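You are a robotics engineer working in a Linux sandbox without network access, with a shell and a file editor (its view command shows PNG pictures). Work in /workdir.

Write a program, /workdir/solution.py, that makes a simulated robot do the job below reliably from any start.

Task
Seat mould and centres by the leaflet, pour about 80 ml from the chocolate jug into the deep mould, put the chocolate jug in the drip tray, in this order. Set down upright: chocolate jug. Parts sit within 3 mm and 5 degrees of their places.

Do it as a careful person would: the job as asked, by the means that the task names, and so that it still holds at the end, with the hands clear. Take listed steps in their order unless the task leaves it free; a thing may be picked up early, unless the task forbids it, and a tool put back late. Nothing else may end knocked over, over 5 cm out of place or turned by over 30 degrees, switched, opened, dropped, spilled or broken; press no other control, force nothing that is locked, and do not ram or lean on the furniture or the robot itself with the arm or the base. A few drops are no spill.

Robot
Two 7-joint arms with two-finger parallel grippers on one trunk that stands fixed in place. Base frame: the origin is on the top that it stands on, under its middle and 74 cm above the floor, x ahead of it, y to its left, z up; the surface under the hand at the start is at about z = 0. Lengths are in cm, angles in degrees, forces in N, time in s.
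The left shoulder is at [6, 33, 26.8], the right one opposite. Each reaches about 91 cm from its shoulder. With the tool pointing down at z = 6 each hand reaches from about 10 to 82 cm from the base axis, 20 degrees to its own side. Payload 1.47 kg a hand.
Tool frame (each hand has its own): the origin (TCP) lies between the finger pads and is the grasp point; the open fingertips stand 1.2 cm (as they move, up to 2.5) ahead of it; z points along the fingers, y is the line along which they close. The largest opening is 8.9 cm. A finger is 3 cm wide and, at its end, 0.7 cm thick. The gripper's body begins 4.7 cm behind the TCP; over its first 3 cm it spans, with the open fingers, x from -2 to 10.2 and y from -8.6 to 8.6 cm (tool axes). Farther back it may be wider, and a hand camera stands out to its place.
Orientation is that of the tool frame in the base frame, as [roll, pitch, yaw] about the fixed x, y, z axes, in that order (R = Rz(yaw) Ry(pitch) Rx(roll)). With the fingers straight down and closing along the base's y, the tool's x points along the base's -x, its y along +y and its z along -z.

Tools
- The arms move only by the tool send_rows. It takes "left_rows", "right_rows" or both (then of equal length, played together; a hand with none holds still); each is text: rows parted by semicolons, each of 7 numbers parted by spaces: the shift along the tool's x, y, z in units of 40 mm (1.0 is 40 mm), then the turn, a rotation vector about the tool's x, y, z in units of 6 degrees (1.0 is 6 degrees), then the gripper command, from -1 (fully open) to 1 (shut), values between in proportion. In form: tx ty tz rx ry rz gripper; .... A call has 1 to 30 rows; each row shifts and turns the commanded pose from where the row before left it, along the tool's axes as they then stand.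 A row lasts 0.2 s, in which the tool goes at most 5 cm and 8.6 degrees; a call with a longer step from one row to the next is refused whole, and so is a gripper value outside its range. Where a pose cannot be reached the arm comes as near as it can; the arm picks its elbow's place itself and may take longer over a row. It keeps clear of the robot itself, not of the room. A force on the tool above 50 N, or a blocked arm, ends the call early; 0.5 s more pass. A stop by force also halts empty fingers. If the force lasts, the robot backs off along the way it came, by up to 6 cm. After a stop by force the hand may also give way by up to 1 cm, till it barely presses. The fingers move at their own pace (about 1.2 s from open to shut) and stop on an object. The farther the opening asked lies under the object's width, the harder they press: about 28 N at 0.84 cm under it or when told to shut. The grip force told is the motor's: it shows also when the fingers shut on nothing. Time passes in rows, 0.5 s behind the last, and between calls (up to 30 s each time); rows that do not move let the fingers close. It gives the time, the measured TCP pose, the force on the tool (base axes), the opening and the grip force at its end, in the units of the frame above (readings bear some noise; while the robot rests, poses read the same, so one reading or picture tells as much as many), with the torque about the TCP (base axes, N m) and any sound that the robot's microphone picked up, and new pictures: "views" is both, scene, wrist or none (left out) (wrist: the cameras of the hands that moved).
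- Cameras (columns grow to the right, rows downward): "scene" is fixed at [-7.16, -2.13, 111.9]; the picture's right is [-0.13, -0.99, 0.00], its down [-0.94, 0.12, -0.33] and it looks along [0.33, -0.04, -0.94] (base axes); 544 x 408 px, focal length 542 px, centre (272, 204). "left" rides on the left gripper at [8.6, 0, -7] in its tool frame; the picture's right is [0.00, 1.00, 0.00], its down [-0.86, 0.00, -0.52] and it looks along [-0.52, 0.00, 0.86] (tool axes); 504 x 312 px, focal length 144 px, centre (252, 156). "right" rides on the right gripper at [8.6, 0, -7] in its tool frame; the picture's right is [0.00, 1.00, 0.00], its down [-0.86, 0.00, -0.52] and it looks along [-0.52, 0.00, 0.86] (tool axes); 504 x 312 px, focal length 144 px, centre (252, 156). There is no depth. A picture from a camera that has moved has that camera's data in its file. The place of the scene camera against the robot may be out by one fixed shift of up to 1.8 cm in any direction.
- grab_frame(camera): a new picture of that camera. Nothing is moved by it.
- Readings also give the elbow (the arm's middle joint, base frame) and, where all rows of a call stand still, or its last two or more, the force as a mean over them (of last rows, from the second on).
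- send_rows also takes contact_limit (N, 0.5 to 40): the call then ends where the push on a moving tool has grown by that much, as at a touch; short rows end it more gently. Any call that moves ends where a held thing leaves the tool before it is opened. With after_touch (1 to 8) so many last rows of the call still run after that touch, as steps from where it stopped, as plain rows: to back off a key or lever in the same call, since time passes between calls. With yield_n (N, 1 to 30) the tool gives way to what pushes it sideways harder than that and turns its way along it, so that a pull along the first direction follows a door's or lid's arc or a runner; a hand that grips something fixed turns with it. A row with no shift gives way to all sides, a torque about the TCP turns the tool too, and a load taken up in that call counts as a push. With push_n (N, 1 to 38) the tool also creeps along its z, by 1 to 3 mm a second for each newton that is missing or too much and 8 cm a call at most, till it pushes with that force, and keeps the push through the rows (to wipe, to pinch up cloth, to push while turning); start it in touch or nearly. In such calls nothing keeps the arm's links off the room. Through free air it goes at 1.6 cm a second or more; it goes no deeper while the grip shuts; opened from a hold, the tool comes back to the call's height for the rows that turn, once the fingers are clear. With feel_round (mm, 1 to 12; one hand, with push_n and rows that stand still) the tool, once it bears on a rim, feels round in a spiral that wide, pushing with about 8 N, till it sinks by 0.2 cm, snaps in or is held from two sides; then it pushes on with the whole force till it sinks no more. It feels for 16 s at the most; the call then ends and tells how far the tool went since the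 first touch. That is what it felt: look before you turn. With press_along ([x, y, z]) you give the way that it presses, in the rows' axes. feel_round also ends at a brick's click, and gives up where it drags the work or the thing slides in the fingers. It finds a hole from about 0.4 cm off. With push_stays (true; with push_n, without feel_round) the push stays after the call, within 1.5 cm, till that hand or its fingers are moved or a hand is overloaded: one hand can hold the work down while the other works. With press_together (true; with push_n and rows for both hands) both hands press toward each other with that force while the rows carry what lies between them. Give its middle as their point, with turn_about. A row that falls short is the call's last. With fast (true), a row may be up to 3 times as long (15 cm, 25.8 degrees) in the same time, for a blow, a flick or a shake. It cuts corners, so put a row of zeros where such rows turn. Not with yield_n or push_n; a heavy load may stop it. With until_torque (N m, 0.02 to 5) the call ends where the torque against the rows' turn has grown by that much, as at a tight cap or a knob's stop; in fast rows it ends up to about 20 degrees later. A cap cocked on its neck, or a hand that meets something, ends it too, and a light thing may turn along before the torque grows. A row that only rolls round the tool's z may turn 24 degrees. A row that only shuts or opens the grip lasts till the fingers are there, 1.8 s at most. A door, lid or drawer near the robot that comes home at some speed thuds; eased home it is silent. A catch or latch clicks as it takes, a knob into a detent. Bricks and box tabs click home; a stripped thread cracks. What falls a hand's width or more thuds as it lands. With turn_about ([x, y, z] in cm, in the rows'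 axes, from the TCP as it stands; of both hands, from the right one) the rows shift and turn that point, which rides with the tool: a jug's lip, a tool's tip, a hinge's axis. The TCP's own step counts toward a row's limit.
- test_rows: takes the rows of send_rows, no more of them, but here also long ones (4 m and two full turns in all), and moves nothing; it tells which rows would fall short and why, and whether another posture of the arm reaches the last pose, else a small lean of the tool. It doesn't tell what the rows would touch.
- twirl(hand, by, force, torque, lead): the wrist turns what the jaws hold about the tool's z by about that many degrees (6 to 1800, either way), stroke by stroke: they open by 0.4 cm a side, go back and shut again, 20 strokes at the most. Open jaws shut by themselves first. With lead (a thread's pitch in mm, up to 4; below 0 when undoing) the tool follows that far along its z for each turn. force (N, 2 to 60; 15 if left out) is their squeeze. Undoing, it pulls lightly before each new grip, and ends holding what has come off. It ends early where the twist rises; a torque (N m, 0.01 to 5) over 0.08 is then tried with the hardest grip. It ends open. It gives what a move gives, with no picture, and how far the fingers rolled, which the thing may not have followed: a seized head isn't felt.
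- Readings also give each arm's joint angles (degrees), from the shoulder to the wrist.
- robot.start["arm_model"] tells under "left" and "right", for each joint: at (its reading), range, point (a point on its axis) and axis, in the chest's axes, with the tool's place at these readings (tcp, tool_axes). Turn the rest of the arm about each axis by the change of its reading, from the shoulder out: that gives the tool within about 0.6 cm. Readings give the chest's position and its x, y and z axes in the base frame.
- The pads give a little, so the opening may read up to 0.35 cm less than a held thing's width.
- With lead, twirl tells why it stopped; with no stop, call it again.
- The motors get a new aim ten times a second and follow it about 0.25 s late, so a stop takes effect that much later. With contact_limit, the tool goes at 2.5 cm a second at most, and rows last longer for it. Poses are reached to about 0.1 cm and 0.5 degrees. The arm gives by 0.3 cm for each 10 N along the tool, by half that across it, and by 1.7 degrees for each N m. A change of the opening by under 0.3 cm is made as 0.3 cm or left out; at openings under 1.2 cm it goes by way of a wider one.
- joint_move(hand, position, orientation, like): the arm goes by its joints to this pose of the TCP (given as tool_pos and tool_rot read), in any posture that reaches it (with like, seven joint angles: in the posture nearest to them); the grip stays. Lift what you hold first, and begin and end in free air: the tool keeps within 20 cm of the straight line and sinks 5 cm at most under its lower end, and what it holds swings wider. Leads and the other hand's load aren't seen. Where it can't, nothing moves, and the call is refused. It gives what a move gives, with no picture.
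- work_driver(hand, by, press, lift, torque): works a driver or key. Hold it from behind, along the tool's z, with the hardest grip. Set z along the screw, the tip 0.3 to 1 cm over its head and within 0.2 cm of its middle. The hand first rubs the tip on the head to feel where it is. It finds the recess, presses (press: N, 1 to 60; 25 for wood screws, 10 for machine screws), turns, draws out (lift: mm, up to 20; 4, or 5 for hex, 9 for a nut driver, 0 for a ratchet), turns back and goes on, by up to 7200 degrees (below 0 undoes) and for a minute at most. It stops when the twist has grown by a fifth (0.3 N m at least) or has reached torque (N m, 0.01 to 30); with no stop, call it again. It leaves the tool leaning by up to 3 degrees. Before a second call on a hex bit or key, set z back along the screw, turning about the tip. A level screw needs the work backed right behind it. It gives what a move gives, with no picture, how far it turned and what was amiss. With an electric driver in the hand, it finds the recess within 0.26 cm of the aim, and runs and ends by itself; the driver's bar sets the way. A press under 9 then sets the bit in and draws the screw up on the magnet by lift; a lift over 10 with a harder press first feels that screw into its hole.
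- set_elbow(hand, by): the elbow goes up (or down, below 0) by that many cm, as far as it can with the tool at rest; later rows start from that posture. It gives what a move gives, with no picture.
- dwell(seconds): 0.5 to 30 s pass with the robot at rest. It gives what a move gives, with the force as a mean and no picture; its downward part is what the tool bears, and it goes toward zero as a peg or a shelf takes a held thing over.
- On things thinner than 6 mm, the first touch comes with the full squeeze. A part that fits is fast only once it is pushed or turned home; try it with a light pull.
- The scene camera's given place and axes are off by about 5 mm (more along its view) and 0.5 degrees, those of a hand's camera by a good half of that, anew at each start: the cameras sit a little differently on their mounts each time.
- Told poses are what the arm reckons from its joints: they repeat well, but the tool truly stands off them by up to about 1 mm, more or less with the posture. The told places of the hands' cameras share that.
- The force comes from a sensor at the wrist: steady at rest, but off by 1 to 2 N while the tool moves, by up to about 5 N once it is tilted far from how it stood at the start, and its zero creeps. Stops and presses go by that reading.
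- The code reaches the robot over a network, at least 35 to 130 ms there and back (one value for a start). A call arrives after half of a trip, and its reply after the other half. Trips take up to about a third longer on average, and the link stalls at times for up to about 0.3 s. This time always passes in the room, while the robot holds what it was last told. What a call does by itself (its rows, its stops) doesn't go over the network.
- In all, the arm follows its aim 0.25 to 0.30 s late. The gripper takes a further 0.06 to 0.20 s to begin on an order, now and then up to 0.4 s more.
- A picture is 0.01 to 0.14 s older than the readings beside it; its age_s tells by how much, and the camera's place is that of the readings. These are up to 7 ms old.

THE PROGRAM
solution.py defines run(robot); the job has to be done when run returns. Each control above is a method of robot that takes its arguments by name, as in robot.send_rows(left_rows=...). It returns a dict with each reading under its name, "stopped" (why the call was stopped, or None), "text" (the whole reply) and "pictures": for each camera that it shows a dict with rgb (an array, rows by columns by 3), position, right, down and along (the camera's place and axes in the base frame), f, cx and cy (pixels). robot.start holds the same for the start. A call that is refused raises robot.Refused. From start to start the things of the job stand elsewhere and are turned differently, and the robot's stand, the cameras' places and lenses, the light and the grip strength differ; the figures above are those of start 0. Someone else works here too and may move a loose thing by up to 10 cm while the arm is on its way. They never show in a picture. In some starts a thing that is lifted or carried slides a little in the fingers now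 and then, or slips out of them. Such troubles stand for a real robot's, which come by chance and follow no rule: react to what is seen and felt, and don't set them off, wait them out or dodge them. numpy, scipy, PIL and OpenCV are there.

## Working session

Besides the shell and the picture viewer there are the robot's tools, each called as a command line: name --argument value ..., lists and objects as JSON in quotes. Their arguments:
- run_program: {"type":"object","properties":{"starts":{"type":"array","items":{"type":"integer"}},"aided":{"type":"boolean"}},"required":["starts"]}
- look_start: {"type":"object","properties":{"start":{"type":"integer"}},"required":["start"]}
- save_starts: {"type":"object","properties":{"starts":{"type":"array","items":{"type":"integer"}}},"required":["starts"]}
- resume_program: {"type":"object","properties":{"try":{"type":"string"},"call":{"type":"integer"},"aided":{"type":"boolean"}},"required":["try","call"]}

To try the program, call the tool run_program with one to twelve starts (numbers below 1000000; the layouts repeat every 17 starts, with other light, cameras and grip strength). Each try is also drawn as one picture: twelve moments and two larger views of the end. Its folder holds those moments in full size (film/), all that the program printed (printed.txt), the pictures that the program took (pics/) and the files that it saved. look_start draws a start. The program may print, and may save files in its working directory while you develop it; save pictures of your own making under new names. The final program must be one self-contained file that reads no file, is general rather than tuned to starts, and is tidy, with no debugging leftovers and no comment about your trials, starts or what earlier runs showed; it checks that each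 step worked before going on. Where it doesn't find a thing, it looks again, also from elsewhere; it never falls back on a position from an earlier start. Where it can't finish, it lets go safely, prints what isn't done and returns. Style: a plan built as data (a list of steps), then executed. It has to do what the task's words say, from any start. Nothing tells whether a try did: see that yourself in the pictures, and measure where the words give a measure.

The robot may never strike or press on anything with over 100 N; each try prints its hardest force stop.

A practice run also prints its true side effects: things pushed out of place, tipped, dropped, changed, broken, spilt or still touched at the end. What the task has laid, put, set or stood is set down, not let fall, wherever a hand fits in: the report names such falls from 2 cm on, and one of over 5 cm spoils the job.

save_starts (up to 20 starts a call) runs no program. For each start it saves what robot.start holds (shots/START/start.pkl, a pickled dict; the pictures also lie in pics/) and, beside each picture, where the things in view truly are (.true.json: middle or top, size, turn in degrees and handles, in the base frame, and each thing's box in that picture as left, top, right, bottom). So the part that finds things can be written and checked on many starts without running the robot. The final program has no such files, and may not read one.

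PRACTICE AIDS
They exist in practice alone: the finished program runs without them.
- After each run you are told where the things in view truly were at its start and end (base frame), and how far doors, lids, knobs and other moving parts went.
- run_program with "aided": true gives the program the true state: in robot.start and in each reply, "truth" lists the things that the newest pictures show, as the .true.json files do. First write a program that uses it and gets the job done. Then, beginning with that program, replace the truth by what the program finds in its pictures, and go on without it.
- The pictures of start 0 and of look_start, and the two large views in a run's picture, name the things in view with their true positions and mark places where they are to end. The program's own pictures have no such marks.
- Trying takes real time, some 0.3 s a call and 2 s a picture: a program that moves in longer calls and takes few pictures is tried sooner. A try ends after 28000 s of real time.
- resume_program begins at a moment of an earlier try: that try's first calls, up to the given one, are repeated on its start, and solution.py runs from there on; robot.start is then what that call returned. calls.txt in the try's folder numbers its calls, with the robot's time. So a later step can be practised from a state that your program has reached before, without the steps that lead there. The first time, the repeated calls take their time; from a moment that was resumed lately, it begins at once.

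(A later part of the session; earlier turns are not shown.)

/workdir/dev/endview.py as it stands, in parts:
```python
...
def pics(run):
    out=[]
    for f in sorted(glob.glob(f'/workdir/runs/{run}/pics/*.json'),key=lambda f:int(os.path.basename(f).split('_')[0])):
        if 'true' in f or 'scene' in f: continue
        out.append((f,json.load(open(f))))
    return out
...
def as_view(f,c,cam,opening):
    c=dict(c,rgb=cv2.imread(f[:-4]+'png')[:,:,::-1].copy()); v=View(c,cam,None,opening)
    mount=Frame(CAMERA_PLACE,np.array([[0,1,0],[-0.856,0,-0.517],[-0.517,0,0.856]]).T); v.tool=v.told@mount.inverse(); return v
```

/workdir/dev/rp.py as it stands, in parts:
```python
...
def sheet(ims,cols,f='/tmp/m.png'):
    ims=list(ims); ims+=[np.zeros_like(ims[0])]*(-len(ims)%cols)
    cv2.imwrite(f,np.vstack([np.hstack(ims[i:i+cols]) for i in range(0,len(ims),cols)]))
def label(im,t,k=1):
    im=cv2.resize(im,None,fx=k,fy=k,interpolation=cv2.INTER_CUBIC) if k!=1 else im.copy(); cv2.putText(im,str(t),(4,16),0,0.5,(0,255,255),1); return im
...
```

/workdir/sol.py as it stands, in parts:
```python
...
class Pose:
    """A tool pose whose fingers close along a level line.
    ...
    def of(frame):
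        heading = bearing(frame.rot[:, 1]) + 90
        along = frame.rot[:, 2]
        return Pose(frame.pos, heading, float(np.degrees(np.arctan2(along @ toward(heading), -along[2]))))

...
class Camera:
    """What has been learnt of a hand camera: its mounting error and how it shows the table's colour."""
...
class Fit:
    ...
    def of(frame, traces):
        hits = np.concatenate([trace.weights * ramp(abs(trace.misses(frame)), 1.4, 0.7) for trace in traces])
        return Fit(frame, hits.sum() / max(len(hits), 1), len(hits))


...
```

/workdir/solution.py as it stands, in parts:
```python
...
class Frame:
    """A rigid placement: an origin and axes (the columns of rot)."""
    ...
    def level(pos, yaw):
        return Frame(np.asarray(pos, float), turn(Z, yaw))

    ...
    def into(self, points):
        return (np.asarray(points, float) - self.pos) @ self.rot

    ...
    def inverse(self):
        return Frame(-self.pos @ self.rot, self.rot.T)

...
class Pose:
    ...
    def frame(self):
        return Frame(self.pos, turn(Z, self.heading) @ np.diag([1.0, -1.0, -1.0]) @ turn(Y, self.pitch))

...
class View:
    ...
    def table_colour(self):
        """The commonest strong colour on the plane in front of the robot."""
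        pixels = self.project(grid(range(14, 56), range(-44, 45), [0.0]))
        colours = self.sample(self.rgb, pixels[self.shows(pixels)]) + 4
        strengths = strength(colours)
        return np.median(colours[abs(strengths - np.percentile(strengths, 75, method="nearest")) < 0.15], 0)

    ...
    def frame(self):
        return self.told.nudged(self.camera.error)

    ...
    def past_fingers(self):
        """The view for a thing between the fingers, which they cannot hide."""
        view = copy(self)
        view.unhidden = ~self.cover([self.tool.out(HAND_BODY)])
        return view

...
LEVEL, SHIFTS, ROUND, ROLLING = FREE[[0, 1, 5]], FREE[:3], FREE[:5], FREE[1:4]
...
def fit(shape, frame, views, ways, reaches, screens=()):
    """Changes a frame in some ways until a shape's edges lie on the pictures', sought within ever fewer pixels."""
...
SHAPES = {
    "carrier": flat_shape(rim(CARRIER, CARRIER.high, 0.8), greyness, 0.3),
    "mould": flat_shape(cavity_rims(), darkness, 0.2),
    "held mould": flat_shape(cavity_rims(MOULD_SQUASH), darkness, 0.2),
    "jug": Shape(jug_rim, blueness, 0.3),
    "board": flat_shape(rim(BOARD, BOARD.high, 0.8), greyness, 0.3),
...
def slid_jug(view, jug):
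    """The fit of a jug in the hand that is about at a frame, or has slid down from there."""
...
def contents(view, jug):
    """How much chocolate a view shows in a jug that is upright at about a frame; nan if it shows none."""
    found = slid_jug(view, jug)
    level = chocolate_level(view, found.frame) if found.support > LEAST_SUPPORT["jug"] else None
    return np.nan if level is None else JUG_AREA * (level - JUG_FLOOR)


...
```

```bash
cd /workdir; awk '$1>=555' runs/067_start5073/calls.txt | awk '{printf "%s %s %s | ", $1,$2,substr($4,1,5)} END {print ""}'; ls runs/067_start5073/pics | sort -n | grep png | tail -112 | tr '\n' ' '; sed -n 1140,1170p solution.py; sed -n 1338,1374p solution.py; sed -n 1768,1872p solution.py
```

```text
555 888.2 joint | 556 889.2 joint | 557 889.3 grab_ | 558 891.6 joint | 559 891.7 grab_ | 560 893.7 joint | 561 893.8 grab_ | 562 896.9 joint | 563 898.5 joint | 564 900.7 joint | 565 900.8 grab_ | 566 901.9 joint | 567 902.0 grab_ | 568 903.5 joint | 569 903.7 grab_ | 570 905.1 joint | 571 905.2 grab_ | 572 908.2 joint | 573 908.3 grab_ | 574 911.8 joint | 575 911.9 grab_ | 576 913.2 joint | 577 913.3 grab_ | 578 916.9 joint | 579 919.8 joint | 580 919.9 grab_ | 581 922.9 joint | 582 923.1 grab_ | 583 925.4 joint | 584 925.5 grab_ | 585 928.4 joint | 586 928.5 grab_ | 587 931.7 joint | 588 932.7 joint | 589 932.9 grab_ | 590 935.1 joint | 591 935.3 grab_ | 592 938.0 joint | 593 938.1 grab_ | 594 940.5 joint | 595 943.2 joint | 596 945.3 joint | 597 945.5 grab_ | 598 946.6 joint | 599 946.7 grab_ | 600 948.1 joint | 601 948.2 grab_ | 602 949.7 joint | 603 949.8 grab_ | 604 952.9 joint | 605 953.0 grab_ | 606 956.4 joint | 607 956.5 grab_ | 608 957.9 joint | 609 958.0 grab_ | 610 961.3 joint | 611 961.4 grab_ | 612 962.9 joint | 613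 964.2 joint | 614 964.3 grab_ | 615 970.2 joint | 616 970.3 grab_ | 617 975.8 send_ | 618 975.9 grab_ | 619 977.2 send_ | 620 979.4 send_ | 621 979.5 grab_ | 622 981.3 send_ | 623 984.7 send_ | 624 984.8 grab_ | 625 987.5 send_ | 626 987.7 grab_ | 627 990.4 send_ | 628 990.5 grab_ | 629 993.2 send_ | 630 993.3 grab_ | 631 996.1 send_ | 632 996.2 grab_ | 633 999.1 send_ | 634 999.2 grab_ | 635 1002.0 send_ | 636 1002.1 grab_ | 637 1004.9 send_ | 638 1005.0 grab_ | 639 1007.8 send_ | 640 1007.9 grab_ | 641 1010.6 send_ | 642 1010.7 grab_ | 643 1013.5 send_ | 644 1013.7 grab_ | 645 1016.4 send_ | 646 1016.5 grab_ | 647 1019.3 send_ | 648 1019.4 grab_ | 649 1022.2 send_ | 650 1022.3 grab_ | 651 1022.7 grab_ | 652 1023.8 send_ | 653 1025.7 send_ | 654 1025.8 grab_ | 655 1028.4 send_ | 656 1028.5 grab_ | 657 1031.2 send_ | 658 1031.3 grab_ | 659 1033.3 send_ | 660 1033.4 grab_ | 661 1040.3 send_ | 662 1041.3 send_ | 663 1054.0 dwell | 664 1056.6 send_ | 665 1059.3 dwell | 666 1060.9 send_ | 667 1061.1 grab_ | 668 1063.7 send_ | 669 1063.9 grab_ | 670 1066.5 send_ | 671 1066.6 grab_ | 672 1068.7 send_ | 673 1068.8 grab_ | 674 1072.9 dwell | 675 1073.1 grab_ | 676 1073.5 grab_ | 677 1076.3 send_ | 678 1077.8 send_ | 679 1077.9 grab_ | 680 1081.8 send_ | 681 1081.9 grab_ | 682 1082.2 grab_ | 683 1084.3 send_ | 684 1085.4 send_ | 685 1085.6 grab_ | 686 1089.6 send_ | 687 1089.7 grab_ | 688 1090.0 grab_ | 689 1091.4 send_ | 690 1092.9 send_ | 691 1094.2 joint | 692 1097.7 joint | 693 1098.8 joint | 694 1098.9 grab_ | 695 1100.3 joint | 696 1100.4 grab_ | 697 1101.7 joint | 698 1103.2 joint | 699 1104.3 joint | 700 1104.5 grab_ | 701 1107.0 joint | 702 1107.1 grab_ | 703 1108.7 joint | 704 1108.9 grab_ | 705 1111.6 joint | 706 1111.7 grab_ | 707 1114.1 joint | 708 1115.1 joint | 709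 1115.2 grab_ | 710 1116.7 joint | 711 1116.8 grab_ | 712 1118.8 joint | 713 1118.9 grab_ | 714 1121.0 joint | 715 1122.9 joint | 716 1123.0 grab_ | 717 1124.4 joint | 718 1124.6 grab_ | 719 1125.5 joint | 720 1125.7 grab_ | 721 1127.1 joint | 722 1127.3 grab_ | 723 1130.1 joint | 724 1130.2 grab_ | 725 1131.8 joint | 726 1132.0 grab_ | 727 1134.6 joint | 728 1134.7 grab_ | 729 1137.9 joint | 730 1138.9 joint | 731 1139.0 grab_ | 732 1140.7 joint | 733 1140.8 grab_ | 734 1142.8 joint | 735 1142.9 grab_ | 736 1145.1 joint | 737 1147.0 joint | 738 1147.2 grab_ | 739 1149.3 joint | 
535_left.png 537_left.png 539_left.png 542_left.png 544_left.png 546_left.png 548_left.png 552_left.png 554_left.png 556_left.png 558_left.png 560_left.png 562_left.png 564_left.png 567_left.png 569_left.png 571_left.png 574_left.png 577_right.png 579_right.png 581_right.png 585_left.png 587_left.png 589_left.png 591_left.png 593_left.png 595_left.png 597_left.png 600_left.png 602_left.png 604_left.png 606_left.png 609_right.png 612_right.png 614_right.png 618_left.png 620_left.png 622_left.png 624_left.png 626_left.png 628_left.png 630_left.png 633_left.png 635_left.png 637_left.png 639_left.png 642_right.png 644_right.png 646_right.png 651_left.png 653_left.png 655_left.png 657_left.png 659_left.png 661_left.png 663_left.png 665_left.png 668_left.png 670_left.png 672_left.png 675_left.png 678_left.png 680_left.png 683_left.png 685_left.png 687_left.png 689_left.png 691_left.png 693_left.png 695_left.png 697_left.png 699_left.png 701_left.png 703_left.png 705_left.png 706_left.png 709_left.png 711_left.png 713_left.png 715_left.png 723_left.png 725_left.png 727_left.png 729_left.png 731_left.png 732_left.png 735_left.png 737_left.png 738_left.png 741_left.png 743_left.png 744_left.png 750_left.png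 752_left.png 756_left.png 758_left.png 760_left.png 763_left.png 766_right.png 768_right.png 770_right.png 773_left.png 775_left.png 777_left.png 779_left.png 781_left.png 783_left.png 785_left.png 788_right.png 790_right.png 792_right.png 795_left.png         if length(levelling) > 0.5:
            count = int(length(levelling)) + 1
            self.send([levelling / count] * count)
        for first in range(0, len(poses), 29):
            stopped = self.send(self.rows(poses[first:first + 29]) + [[0] * 6], **options)
            if stopped:
                return stopped
        return None

    def confirm(self, goal, stopped=None):
        if stopped:
            raise Setback(f"the {self.hand} arm was stopped: {stopped}")
        if length(self.frame.pos - goal.pos) > 1.0:
            raise Blocked(f"the {self.hand} arm fell short of {np.round(goal.pos)}")

    def follow(self, path, pace):
        poses = paced(path, pace)
        self.confirm(poses[-1], self.play(poses))

    def escort(self, path):
        """Follows a path with the jug in short, guarded stretches and looks after each whether it has slid."""
        poses = paced(path, GENTLE)
        for first in range(0, len(poses), 4):
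            stretch = poses[first:first + 4]
            self.confirm(stretch[-1], self.play(stretch, contact_limit=5.0))
            self.check_jug()

    def line(self, goal, pace=STEADY):
        self.follow(as_path([self.pose, goal]), pace)

    def rise(self, by, pace=STEADY):
    def is_gripping(self):
        return self.reading("opening") > max(self.width - 0.6, 1.2) and self.squeeze() > 0.18

    def take(self, thing):
        """Notes that a thing rides with the hand, as it now stands to it."""
        if thing is not self.held:
            self.origin, self.width = thing.frame, self.reading("opening")
        self.held, self.hold = thing, self.frame.inverse() @ thing.frame

    def sight_jug(self):
        """Measures where the jug in the hand is."""
        found = slid_jug(self.look().past_fingers(), self.held.frame)
        if found.support < LEAST_SUPPORT["jug"]:
            raise Setback("the jug does not sit in the hand as it should")
        return found.frame

    def measure_jug(self):
        self.held.frame = self.sight_jug()
        self.take(self.held)

    def check_jug(self):
        """Looks whether the jug has slid; if it seems so, once more with the arm at rest."""
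        for _ in range(2):
            if length(self.sight_jug().pos - self.held.frame.pos) < 0.22:
                return
            self.rig.dwell(1.0)
        self.measure_jug()
        raise Setback("the jug has slid in the hand")

    def let_go(self, opening):
        self.held = None
        self.grip(opening)

    def look(self):
        picture = self.rig.call("grab_frame", camera=self.hand)["pictures"][self.hand]
        return View(picture, self.camera, self.frame, self.reading("opening"))

OPENINGS = {"mould": 5.6, "jug": FULL_OPENING, **dict.fromkeys(LOOKS, 3.4)}


def underside(thing, frame):
    return min(frame.out(part.skin(0.4))[:, 2].min() for part in thing.parts)


def holding_at(frame, hold):
    """The pose in which a hand with some hold has its load at a frame."""
    return Pose.of(frame @ hold.inverse())


def aloft(arm, pose):
    """The pose straight above another in which the load is at carrying height."""
    height = JUG_CARRYING_HEIGHT if arm.has_jug else CARRYING_HEIGHT
    return pose.raised(max(height - underside(arm.held, pose.frame @ arm.hold), 1.5))


def check_grip(arm):
    if not arm.is_gripping():
        raise Setback(f"the {arm.held.name} is not in the {arm.hand} hand")


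def lift(arm):
    arm.line(aloft(arm, arm.pose), GENTLE)
    check_grip(arm)


def bring(arm, pose):
    """Takes the load to carrying height above a pose."""
    arm.go(aloft(arm, pose), [pose], STEADY if arm.held.name in LOOKS else GENTLE)
    check_grip(arm)


def lower(arm, pose, force=4.0, leeway=0.8):
    """Lowers the load until it is borne, which has to be at about that pose."""
    light, height = arm.held.name in LOOKS, pose.frame.out(arm.hold.pos)[2]
    touched = arm.feel(pose.raised(-0.03 if light else -0.6), force)
    if arm.has_jug:
        arm.measure_jug()
    if arm.held.frame.pos[2] > height + leeway or not (touched or light):
        raise Setback(f"the {arm.held.name} did not come to rest where it should")


def set_down(arm, pose):
    bring(arm, pose)
    lower(arm, pose, leeway=0.5 if arm.has_jug else 0.8)
    arm.let_go(OPENINGS[arm.held.name])
    arm.withdraw()


def resting_poses(bench, arm, thing, hold, pitch, clearance, twists):
    """A few poses in which a hand could set a thing down on a handy free place, the nearest first."""
    places = [place for place in bench.free_places(thing.frame.pos, clearance, thing)
              if 32 < apart(place, arm.model.shoulder) < 62]
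    poses = (pose_with(hold.pos, place, arm.azimuth(place) + twist, pitch)
             for place, twist in itertools.product(places[:90:3], twists))
    poses = (pose.raised(-underside(thing, pose.frame @ hold)) for pose in poses)
    opening = OPENINGS[thing.name]
    roomy = (pose for pose in poses if arm.room([pose.frame], opening, (thing, TABLE)) > TRAVEL_ROOM)
    return list(itertools.islice((pose for pose in roomy if arm.toil(pose, opening, (thing,)) < 2.8), 16))


def handiest(bench, arm, poses):
    """The first of some poses to which the load can be carried without going high; untried ones come first."""
    poses = sorted(poses, key=lambda pose: bench.uses(arm, pose))
    low = (pose for ceiling in (12, 16) for pose in poses if arm.row_way(aloft(arm, pose), [pose], ceiling))
    best = next(low, poses[0])
    bench.note_choice(arm, best)
    return best


def put_back(bench, arm):
    """Sets the load down where it came from; the jug rather right where it is, or else on a free place near by."""
    thing, poses = arm.held, []
    if arm.has_jug:
        arm.measure_jug()
        below = holding_at(Frame.level(at_height(thing.frame.pos, 0), thing.frame.yaw), arm.hold)
        if arm.room([below.frame], touching=(TABLE,)) > 1.2 and arm.toil(below, FULL_OPENING, (thing,), 0.3) < np.inf:
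            poses.append(below)
        poses += resting_poses(bench, arm, thing, arm.hold, below.pitch, 7.5, (arm.twist(below), 0))
    arm.withdraw()
    set_down(arm, handiest(bench, arm, [*poses, holding_at(arm.origin, arm.hold)]))


def recover(bench):
    """After a setback: puts what is still held back where it came from and frees the hands."""
    for arm in bench.arms:
        thing = arm.held
        for _ in range(3):
            if arm.held and arm.is_gripping():
                with suppress(Setback):
                    put_back(bench, arm)
        if arm.held and arm.is_gripping():
            with suppress(Setback):
                arm.feel(arm.pose.raised(-underside(thing, thing.frame) - 0.3), 3.0)
        with suppress(Setback):
            if arm.held:
                arm.let_go(OPENINGS[thing.name])
                rest = bench.floor(thing.frame.pos) + 1 if thing.name in LOOKS else 0.0
                thing.frame = Frame.level(at_height(thing.frame.pos, rest), thing.frame.yaw)
            arm.withdraw()


# ---------------------------------------------------------------- the mould
```

View /workdir/runs/067_start5073/film.png

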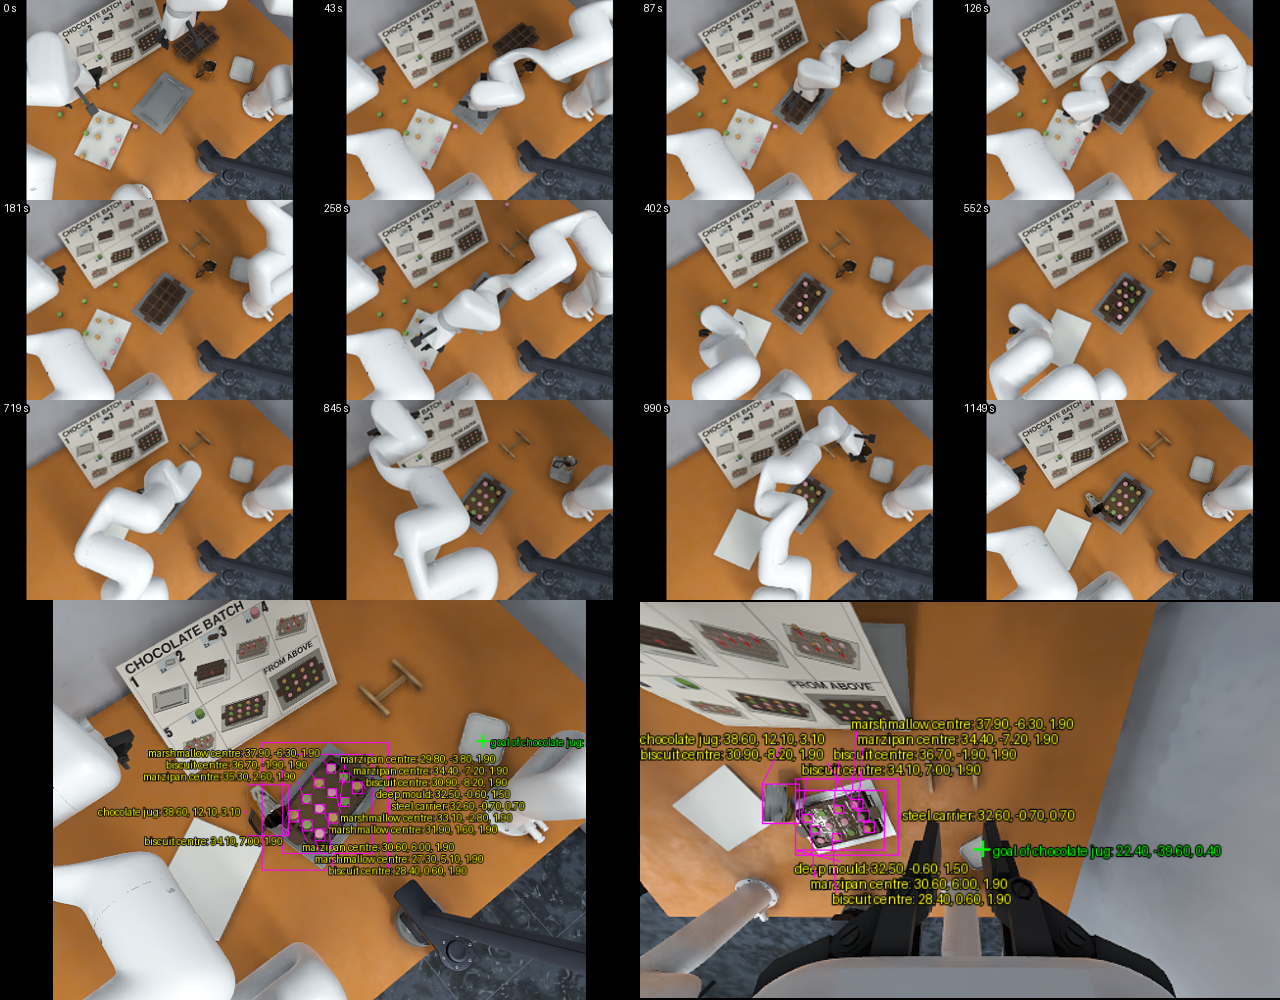

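```bash
cd /workdir && cat > /tmp/s.py <<'EOF'
from endview import *
P={int(os.path.basename(f).split('_')[0]):(f,c) for f,c in pics(sys.argv[1])}
ims=[]
for n in map(int,sys.argv[3:]):
    f,c=P[n]; v=as_view(f,c,Camera(),5.6); p=Pose.of(v.tool)
    ims.append(label(cv2.convertScaleAbs(cv2.imread(f[:-4]+'png'),alpha=1.3),f'{n} {p.pos.round(1)} h{p.heading:.0f} p{p.pitch:.0f}'))
sheet(ims,int(sys.argv[2]))
EOF
./py /tmp/s.py 067_start5073 3 706 713 715 723 729 731 732 735 737 738 741 743 744 750 752
```

```text
(no output)
```

View /tmp/m.png

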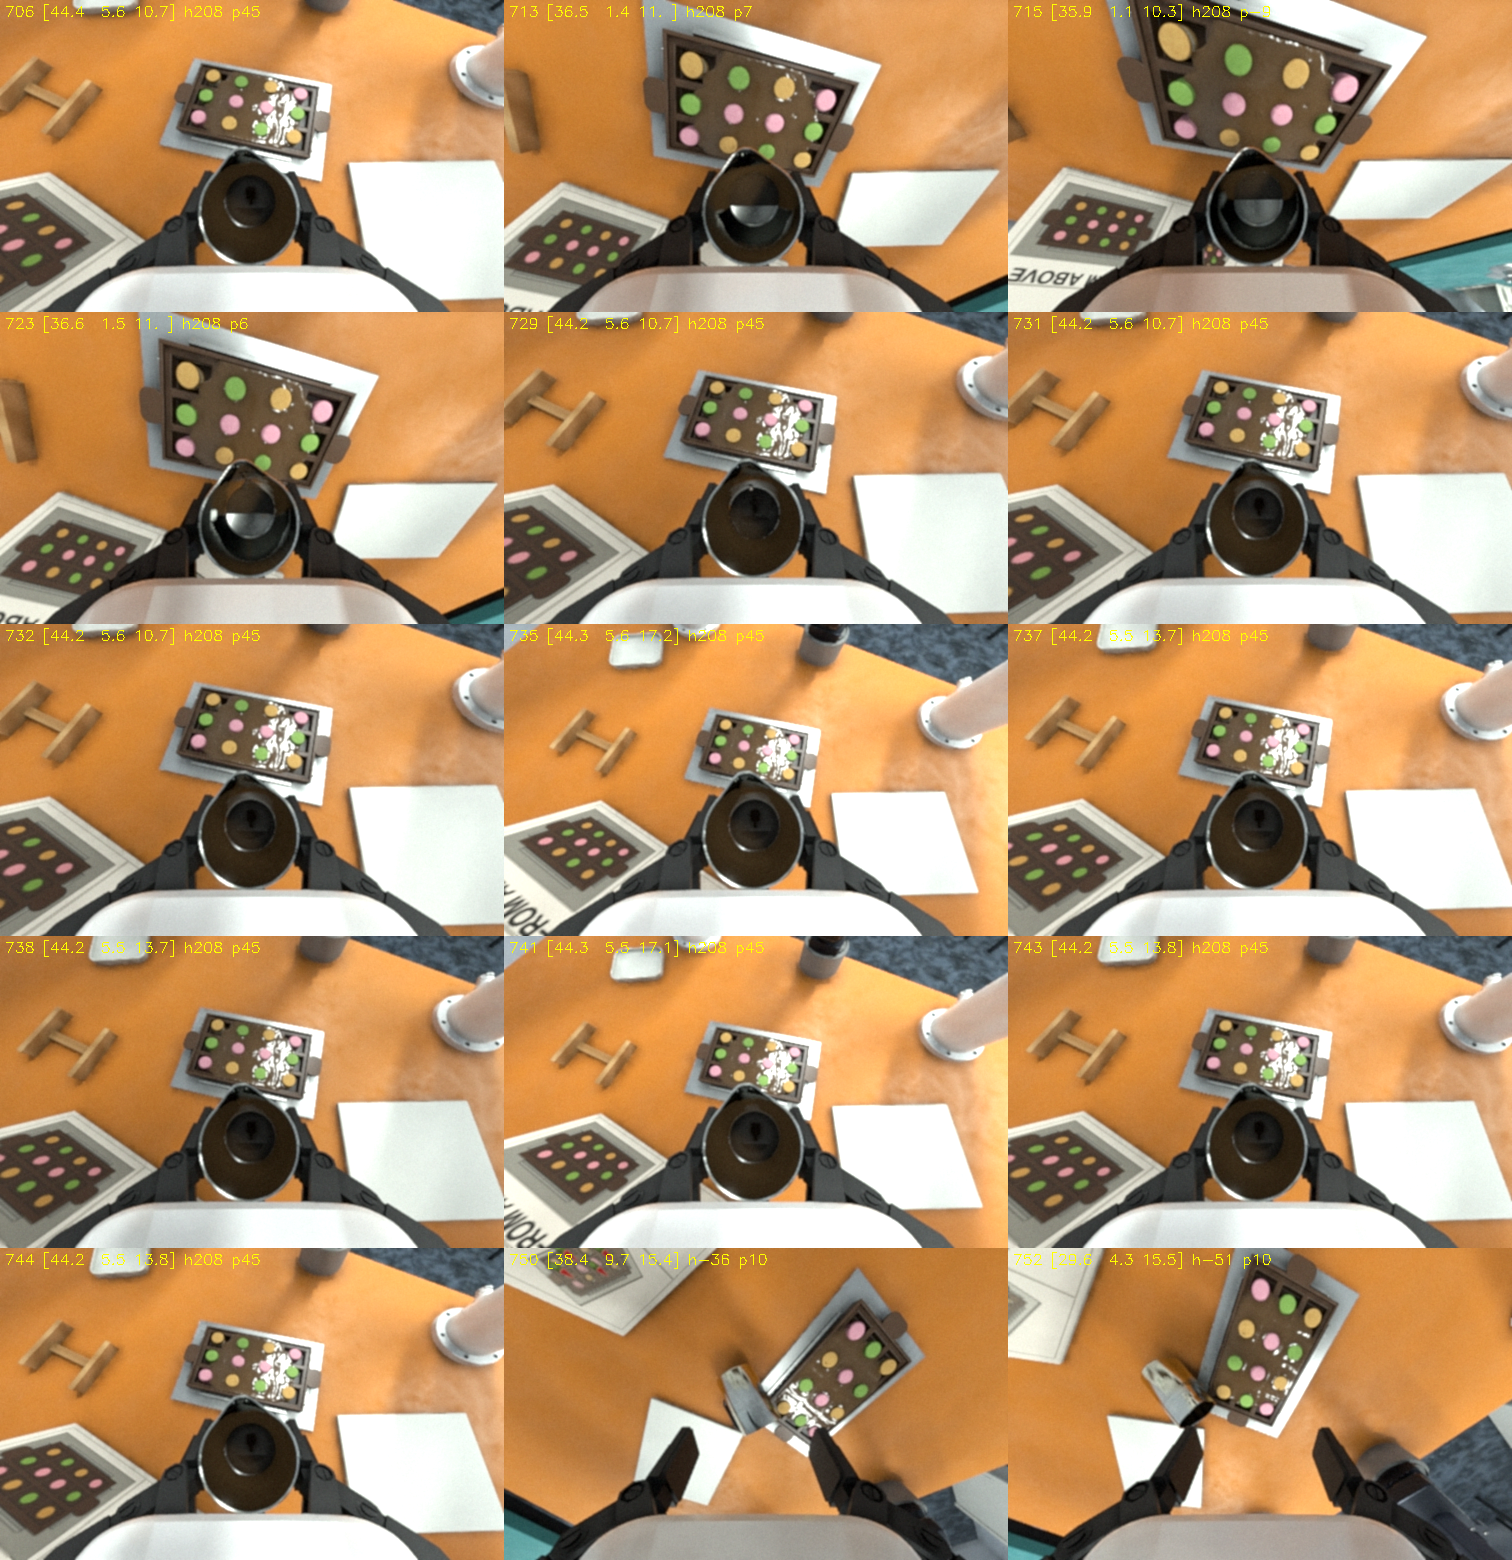

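```bash
cd /workdir && sed -n 1173,1188p solution.py; sed -n 1295,1337p solution.py; sed -n 469,497p solution.py; grep -n "CARRYING_HEIGHT *=\|JUG_CARRYING_HEIGHT =" solution.py; cat > /tmp/r.py <<'EOF'
from endview import *
run='067_start5073'
P={int(os.path.basename(f).split('_')[0]):(f,c) for f,c in pics(run)}
cam=Camera(); cam.table=np.median([as_view(f,c,Camera(),8.89).table_colour() for f,c in [x for x in P.values() if 'left' in os.path.basename(x[0])][:5]],0)
V=lambda n,o=5.57:as_view(*P[n],cam,o)
v=V(706); p=Pose.of(v.tool); jug=Frame.level(p.pos-6.5*Z,p.heading); hold=v.tool.inverse()@jug
hold=v.tool.inverse()@fit(SHAPES['jug'],jug,[v.past_fingers()],SHIFTS,(7,5,3,2)).frame; h0=hold
for n in (705,706,709,711,713,715,723,725,727,729,731,732,735,737,738,741,743,744):
    v=V(n).past_fingers(); jug=v.tool@hold
    a=fit(SHAPES['jug'],jug,[v],SHIFTS,(5,3,2)); b=slid_jug(v,jug); t=fit(SHAPES['jug'],v.tool@h0,[v],SHIFTS,(5,3,2))
    print(n,f'true hold {t.support:.2f} n{t.count} | plain {a.support:.2f} | slid {b.support:.2f} n{b.count}',(v.tool@h0).into(b.frame.pos),f'contents {contents(v,jug):.0f}')
    if n>=732: hold=v.tool.inverse()@b.frame
EOF
./py /tmp/r.py; ./py /tmp/s.py 067_start5073 3 535 537 539 542 544 546 548 552 554 556 558 560
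```

```text
    def feel(self, goal, limit, creep=1.8):
        """Goes down to a pose, the last stretch very slowly, until it meets that force; returns whether it did."""
        start = self.pose
        brink = goal.raised(np.clip(start.pos[2] - goal.pos[2], 0, creep))
        poses = paced(as_path([start, brink]), SLOW) + paced(as_path([brink, goal]), CREEP)
        if self.play(poses, contact_limit=limit):
            return True
        self.confirm(goal)
        return False

    def settle(self, goal):
        """Makes up for what the arm has missed a pose by."""
        for _ in range(3):
            if apart(self.frame.pos, goal.pos) > 0.04:
                self.line(goal, CREEP)

    def travel(self, goal, then=(), pace=STEADY):
        """Goes to a pose in free air: with a load for choice in rows, which keep it level, else by the joints."""
        follow = self.escort if self.has_jug else lambda leg: self.follow(leg, pace)
        means = [(self.joint_way, self.swing), (self.row_way, follow)]
        for plan, move in [*means[::-1 if self.held else 1], (self.winding_way, self.swing)]:
            way = plan(goal, then)
            if way:
                with suppress(Blocked):
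                    for part in way:
                        move(part)
                    return
        raise Blocked(f"the {self.hand} arm finds no clear way to {np.round(goal.pos)}")

    def go(self, goal, then=(), pace=STEADY):
        self.rig.give_way_to(self)
        self.travel(goal, then, pace)

    def withdraw(self):
        """Rises until the hand and its load are in free air."""
        rooms = self.rooms([self.pose.raised(by).frame for by in range(14)])
        height = np.argmax(rooms > min(self.berth + 0.2, rooms.max() - 0.05))
        if height:
            self.rise(height, GENTLE)

    def go_home(self):
        if length(self.frame.pos - self.home.pos) > 1:
            self.travel(self.home)

    # The hand and its camera

    def grip(self, opening):
        if opening != self.asked:
            self.asked = opening
            self.send([[0] * 6])

    def squeeze(self):
        """The grip force; a small one is read several times."""
        forces = [self.reading("grasp_force")]
        while np.mean(forces) < 1.0 - 0.2 * len(forces) and len(forces) < 4:
            self.rig.dwell(0.5)
            forces.append(self.reading("grasp_force"))
        return np.mean(forces)

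    def past_fingers(self):
        """The view for a thing between the fingers, which they cannot hide."""
        view = copy(self)
        view.unhidden = ~self.cover([self.tool.out(HAND_BODY)])
        return view

    def without(self, thing):
        """The view with a large convex thing blanked out."""
        view, points = copy(self), thing.frame.out(thing.parts[0].skin(1.0))
        points = points[self.frame.into(points)[:, 2] > 1]
        view.unhidden = self.unhidden & ~self.cover([points] if len(points) else [])
        return view

    @staticmethod
    def sample(image, pixels):
        spots = [pixels[..., 1], pixels[..., 0]]
        if image.ndim == 2:
            return map_coordinates(image, spots, float, 1)
        return np.stack([map_coordinates(image[..., k], spots, float, 1) for k in range(image.shape[2])], -1)

    def shows(self, pixels):
        return self.sample(self.unhidden.view(np.uint8), pixels) > 0.99


# ---------------------------------------------------------------- finding things

WHITE_HUE = np.array([-0.46, -0.70])


1766:CARRYING_HEIGHT = 4.2  # of a load's underside: just clear of the centres
1767:JUG_CARRYING_HEIGHT = 2.6  # just clear of the tray, so that the jug goes round the mould
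705 true hold 0.61 n156 | plain 0.61 | slid 0.61 n156 [-0.  0.  0.] contents 23
706 true hold 0.59 n156 | plain 0.59 | slid 0.67 n160 [-0.    0.    0.01] contents 23
709 true hold 0.68 n156 | plain 0.68 | slid 0.70 n158 [0.01 0.   0.03] contents 23
711 true hold 0.63 n156 | plain 0.63 | slid 0.63 n156 [0.04 0.01 0.11] contents nan
713 true hold 0.62 n156 | plain 0.62 | slid 0.62 n156 [0.05 0.   0.12] contents nan
715 true hold 0.52 n156 | plain 0.52 | slid 0.52 n156 [0.02 0.04 0.06] contents nan
723 true hold 0.60 n156 | plain 0.60 | slid 0.59 n156 [0.05 0.   0.13] contents nan
725 true hold 0.66 n156 | plain 0.66 | slid 0.66 n156 [0.03 0.01 0.1 ] contents nan
727 true hold 0.67 n156 | plain 0.67 | slid 0.70 n158 [0.   0.   0.03] contents 21
729 true hold 0.61 n156 | plain 0.61 | slid 0.61 n156 [0.01 0.02 0.06] contents 16
731 true hold 0.61 n156 | plain 0.61 | slid 0.90 n160 [ 0.09 -0.01 -7.96] contents nan
732 true hold 0.60 n156 | plain 0.60 | slid 0.87 n160 [ 0.1  -0.02 -7.95] contents nan
735 true hold 0.64 n156 | plain 0.72 | slid 0.72 n160 [ 0.12 -0.   -7.96] contents nan
737 true hold 0.63 n156 | plain 0.68 | slid 0.68 n160 [ 0.1  -0.   -7.99] contents nan
738 true hold 0.63 n156 | plain 0.66 | slid 0.66 n160 [ 0.1  -0.   -8.02] contents nan
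741 true hold 0.65 n156 | plain 0.58 | slid 0.58 n160 [ 0.09  0.01 -8.07] contents nan
743 true hold 0.63 n156 | plain 0.32 | slid 0.33 n160 [ 0.2  -0.06 -7.6 ] contents nan
744 true hold 0.63 n156 | plain 0.34 | slid 0.34 n160 [ 0.2  -0.07 -7.54] contents nan
```

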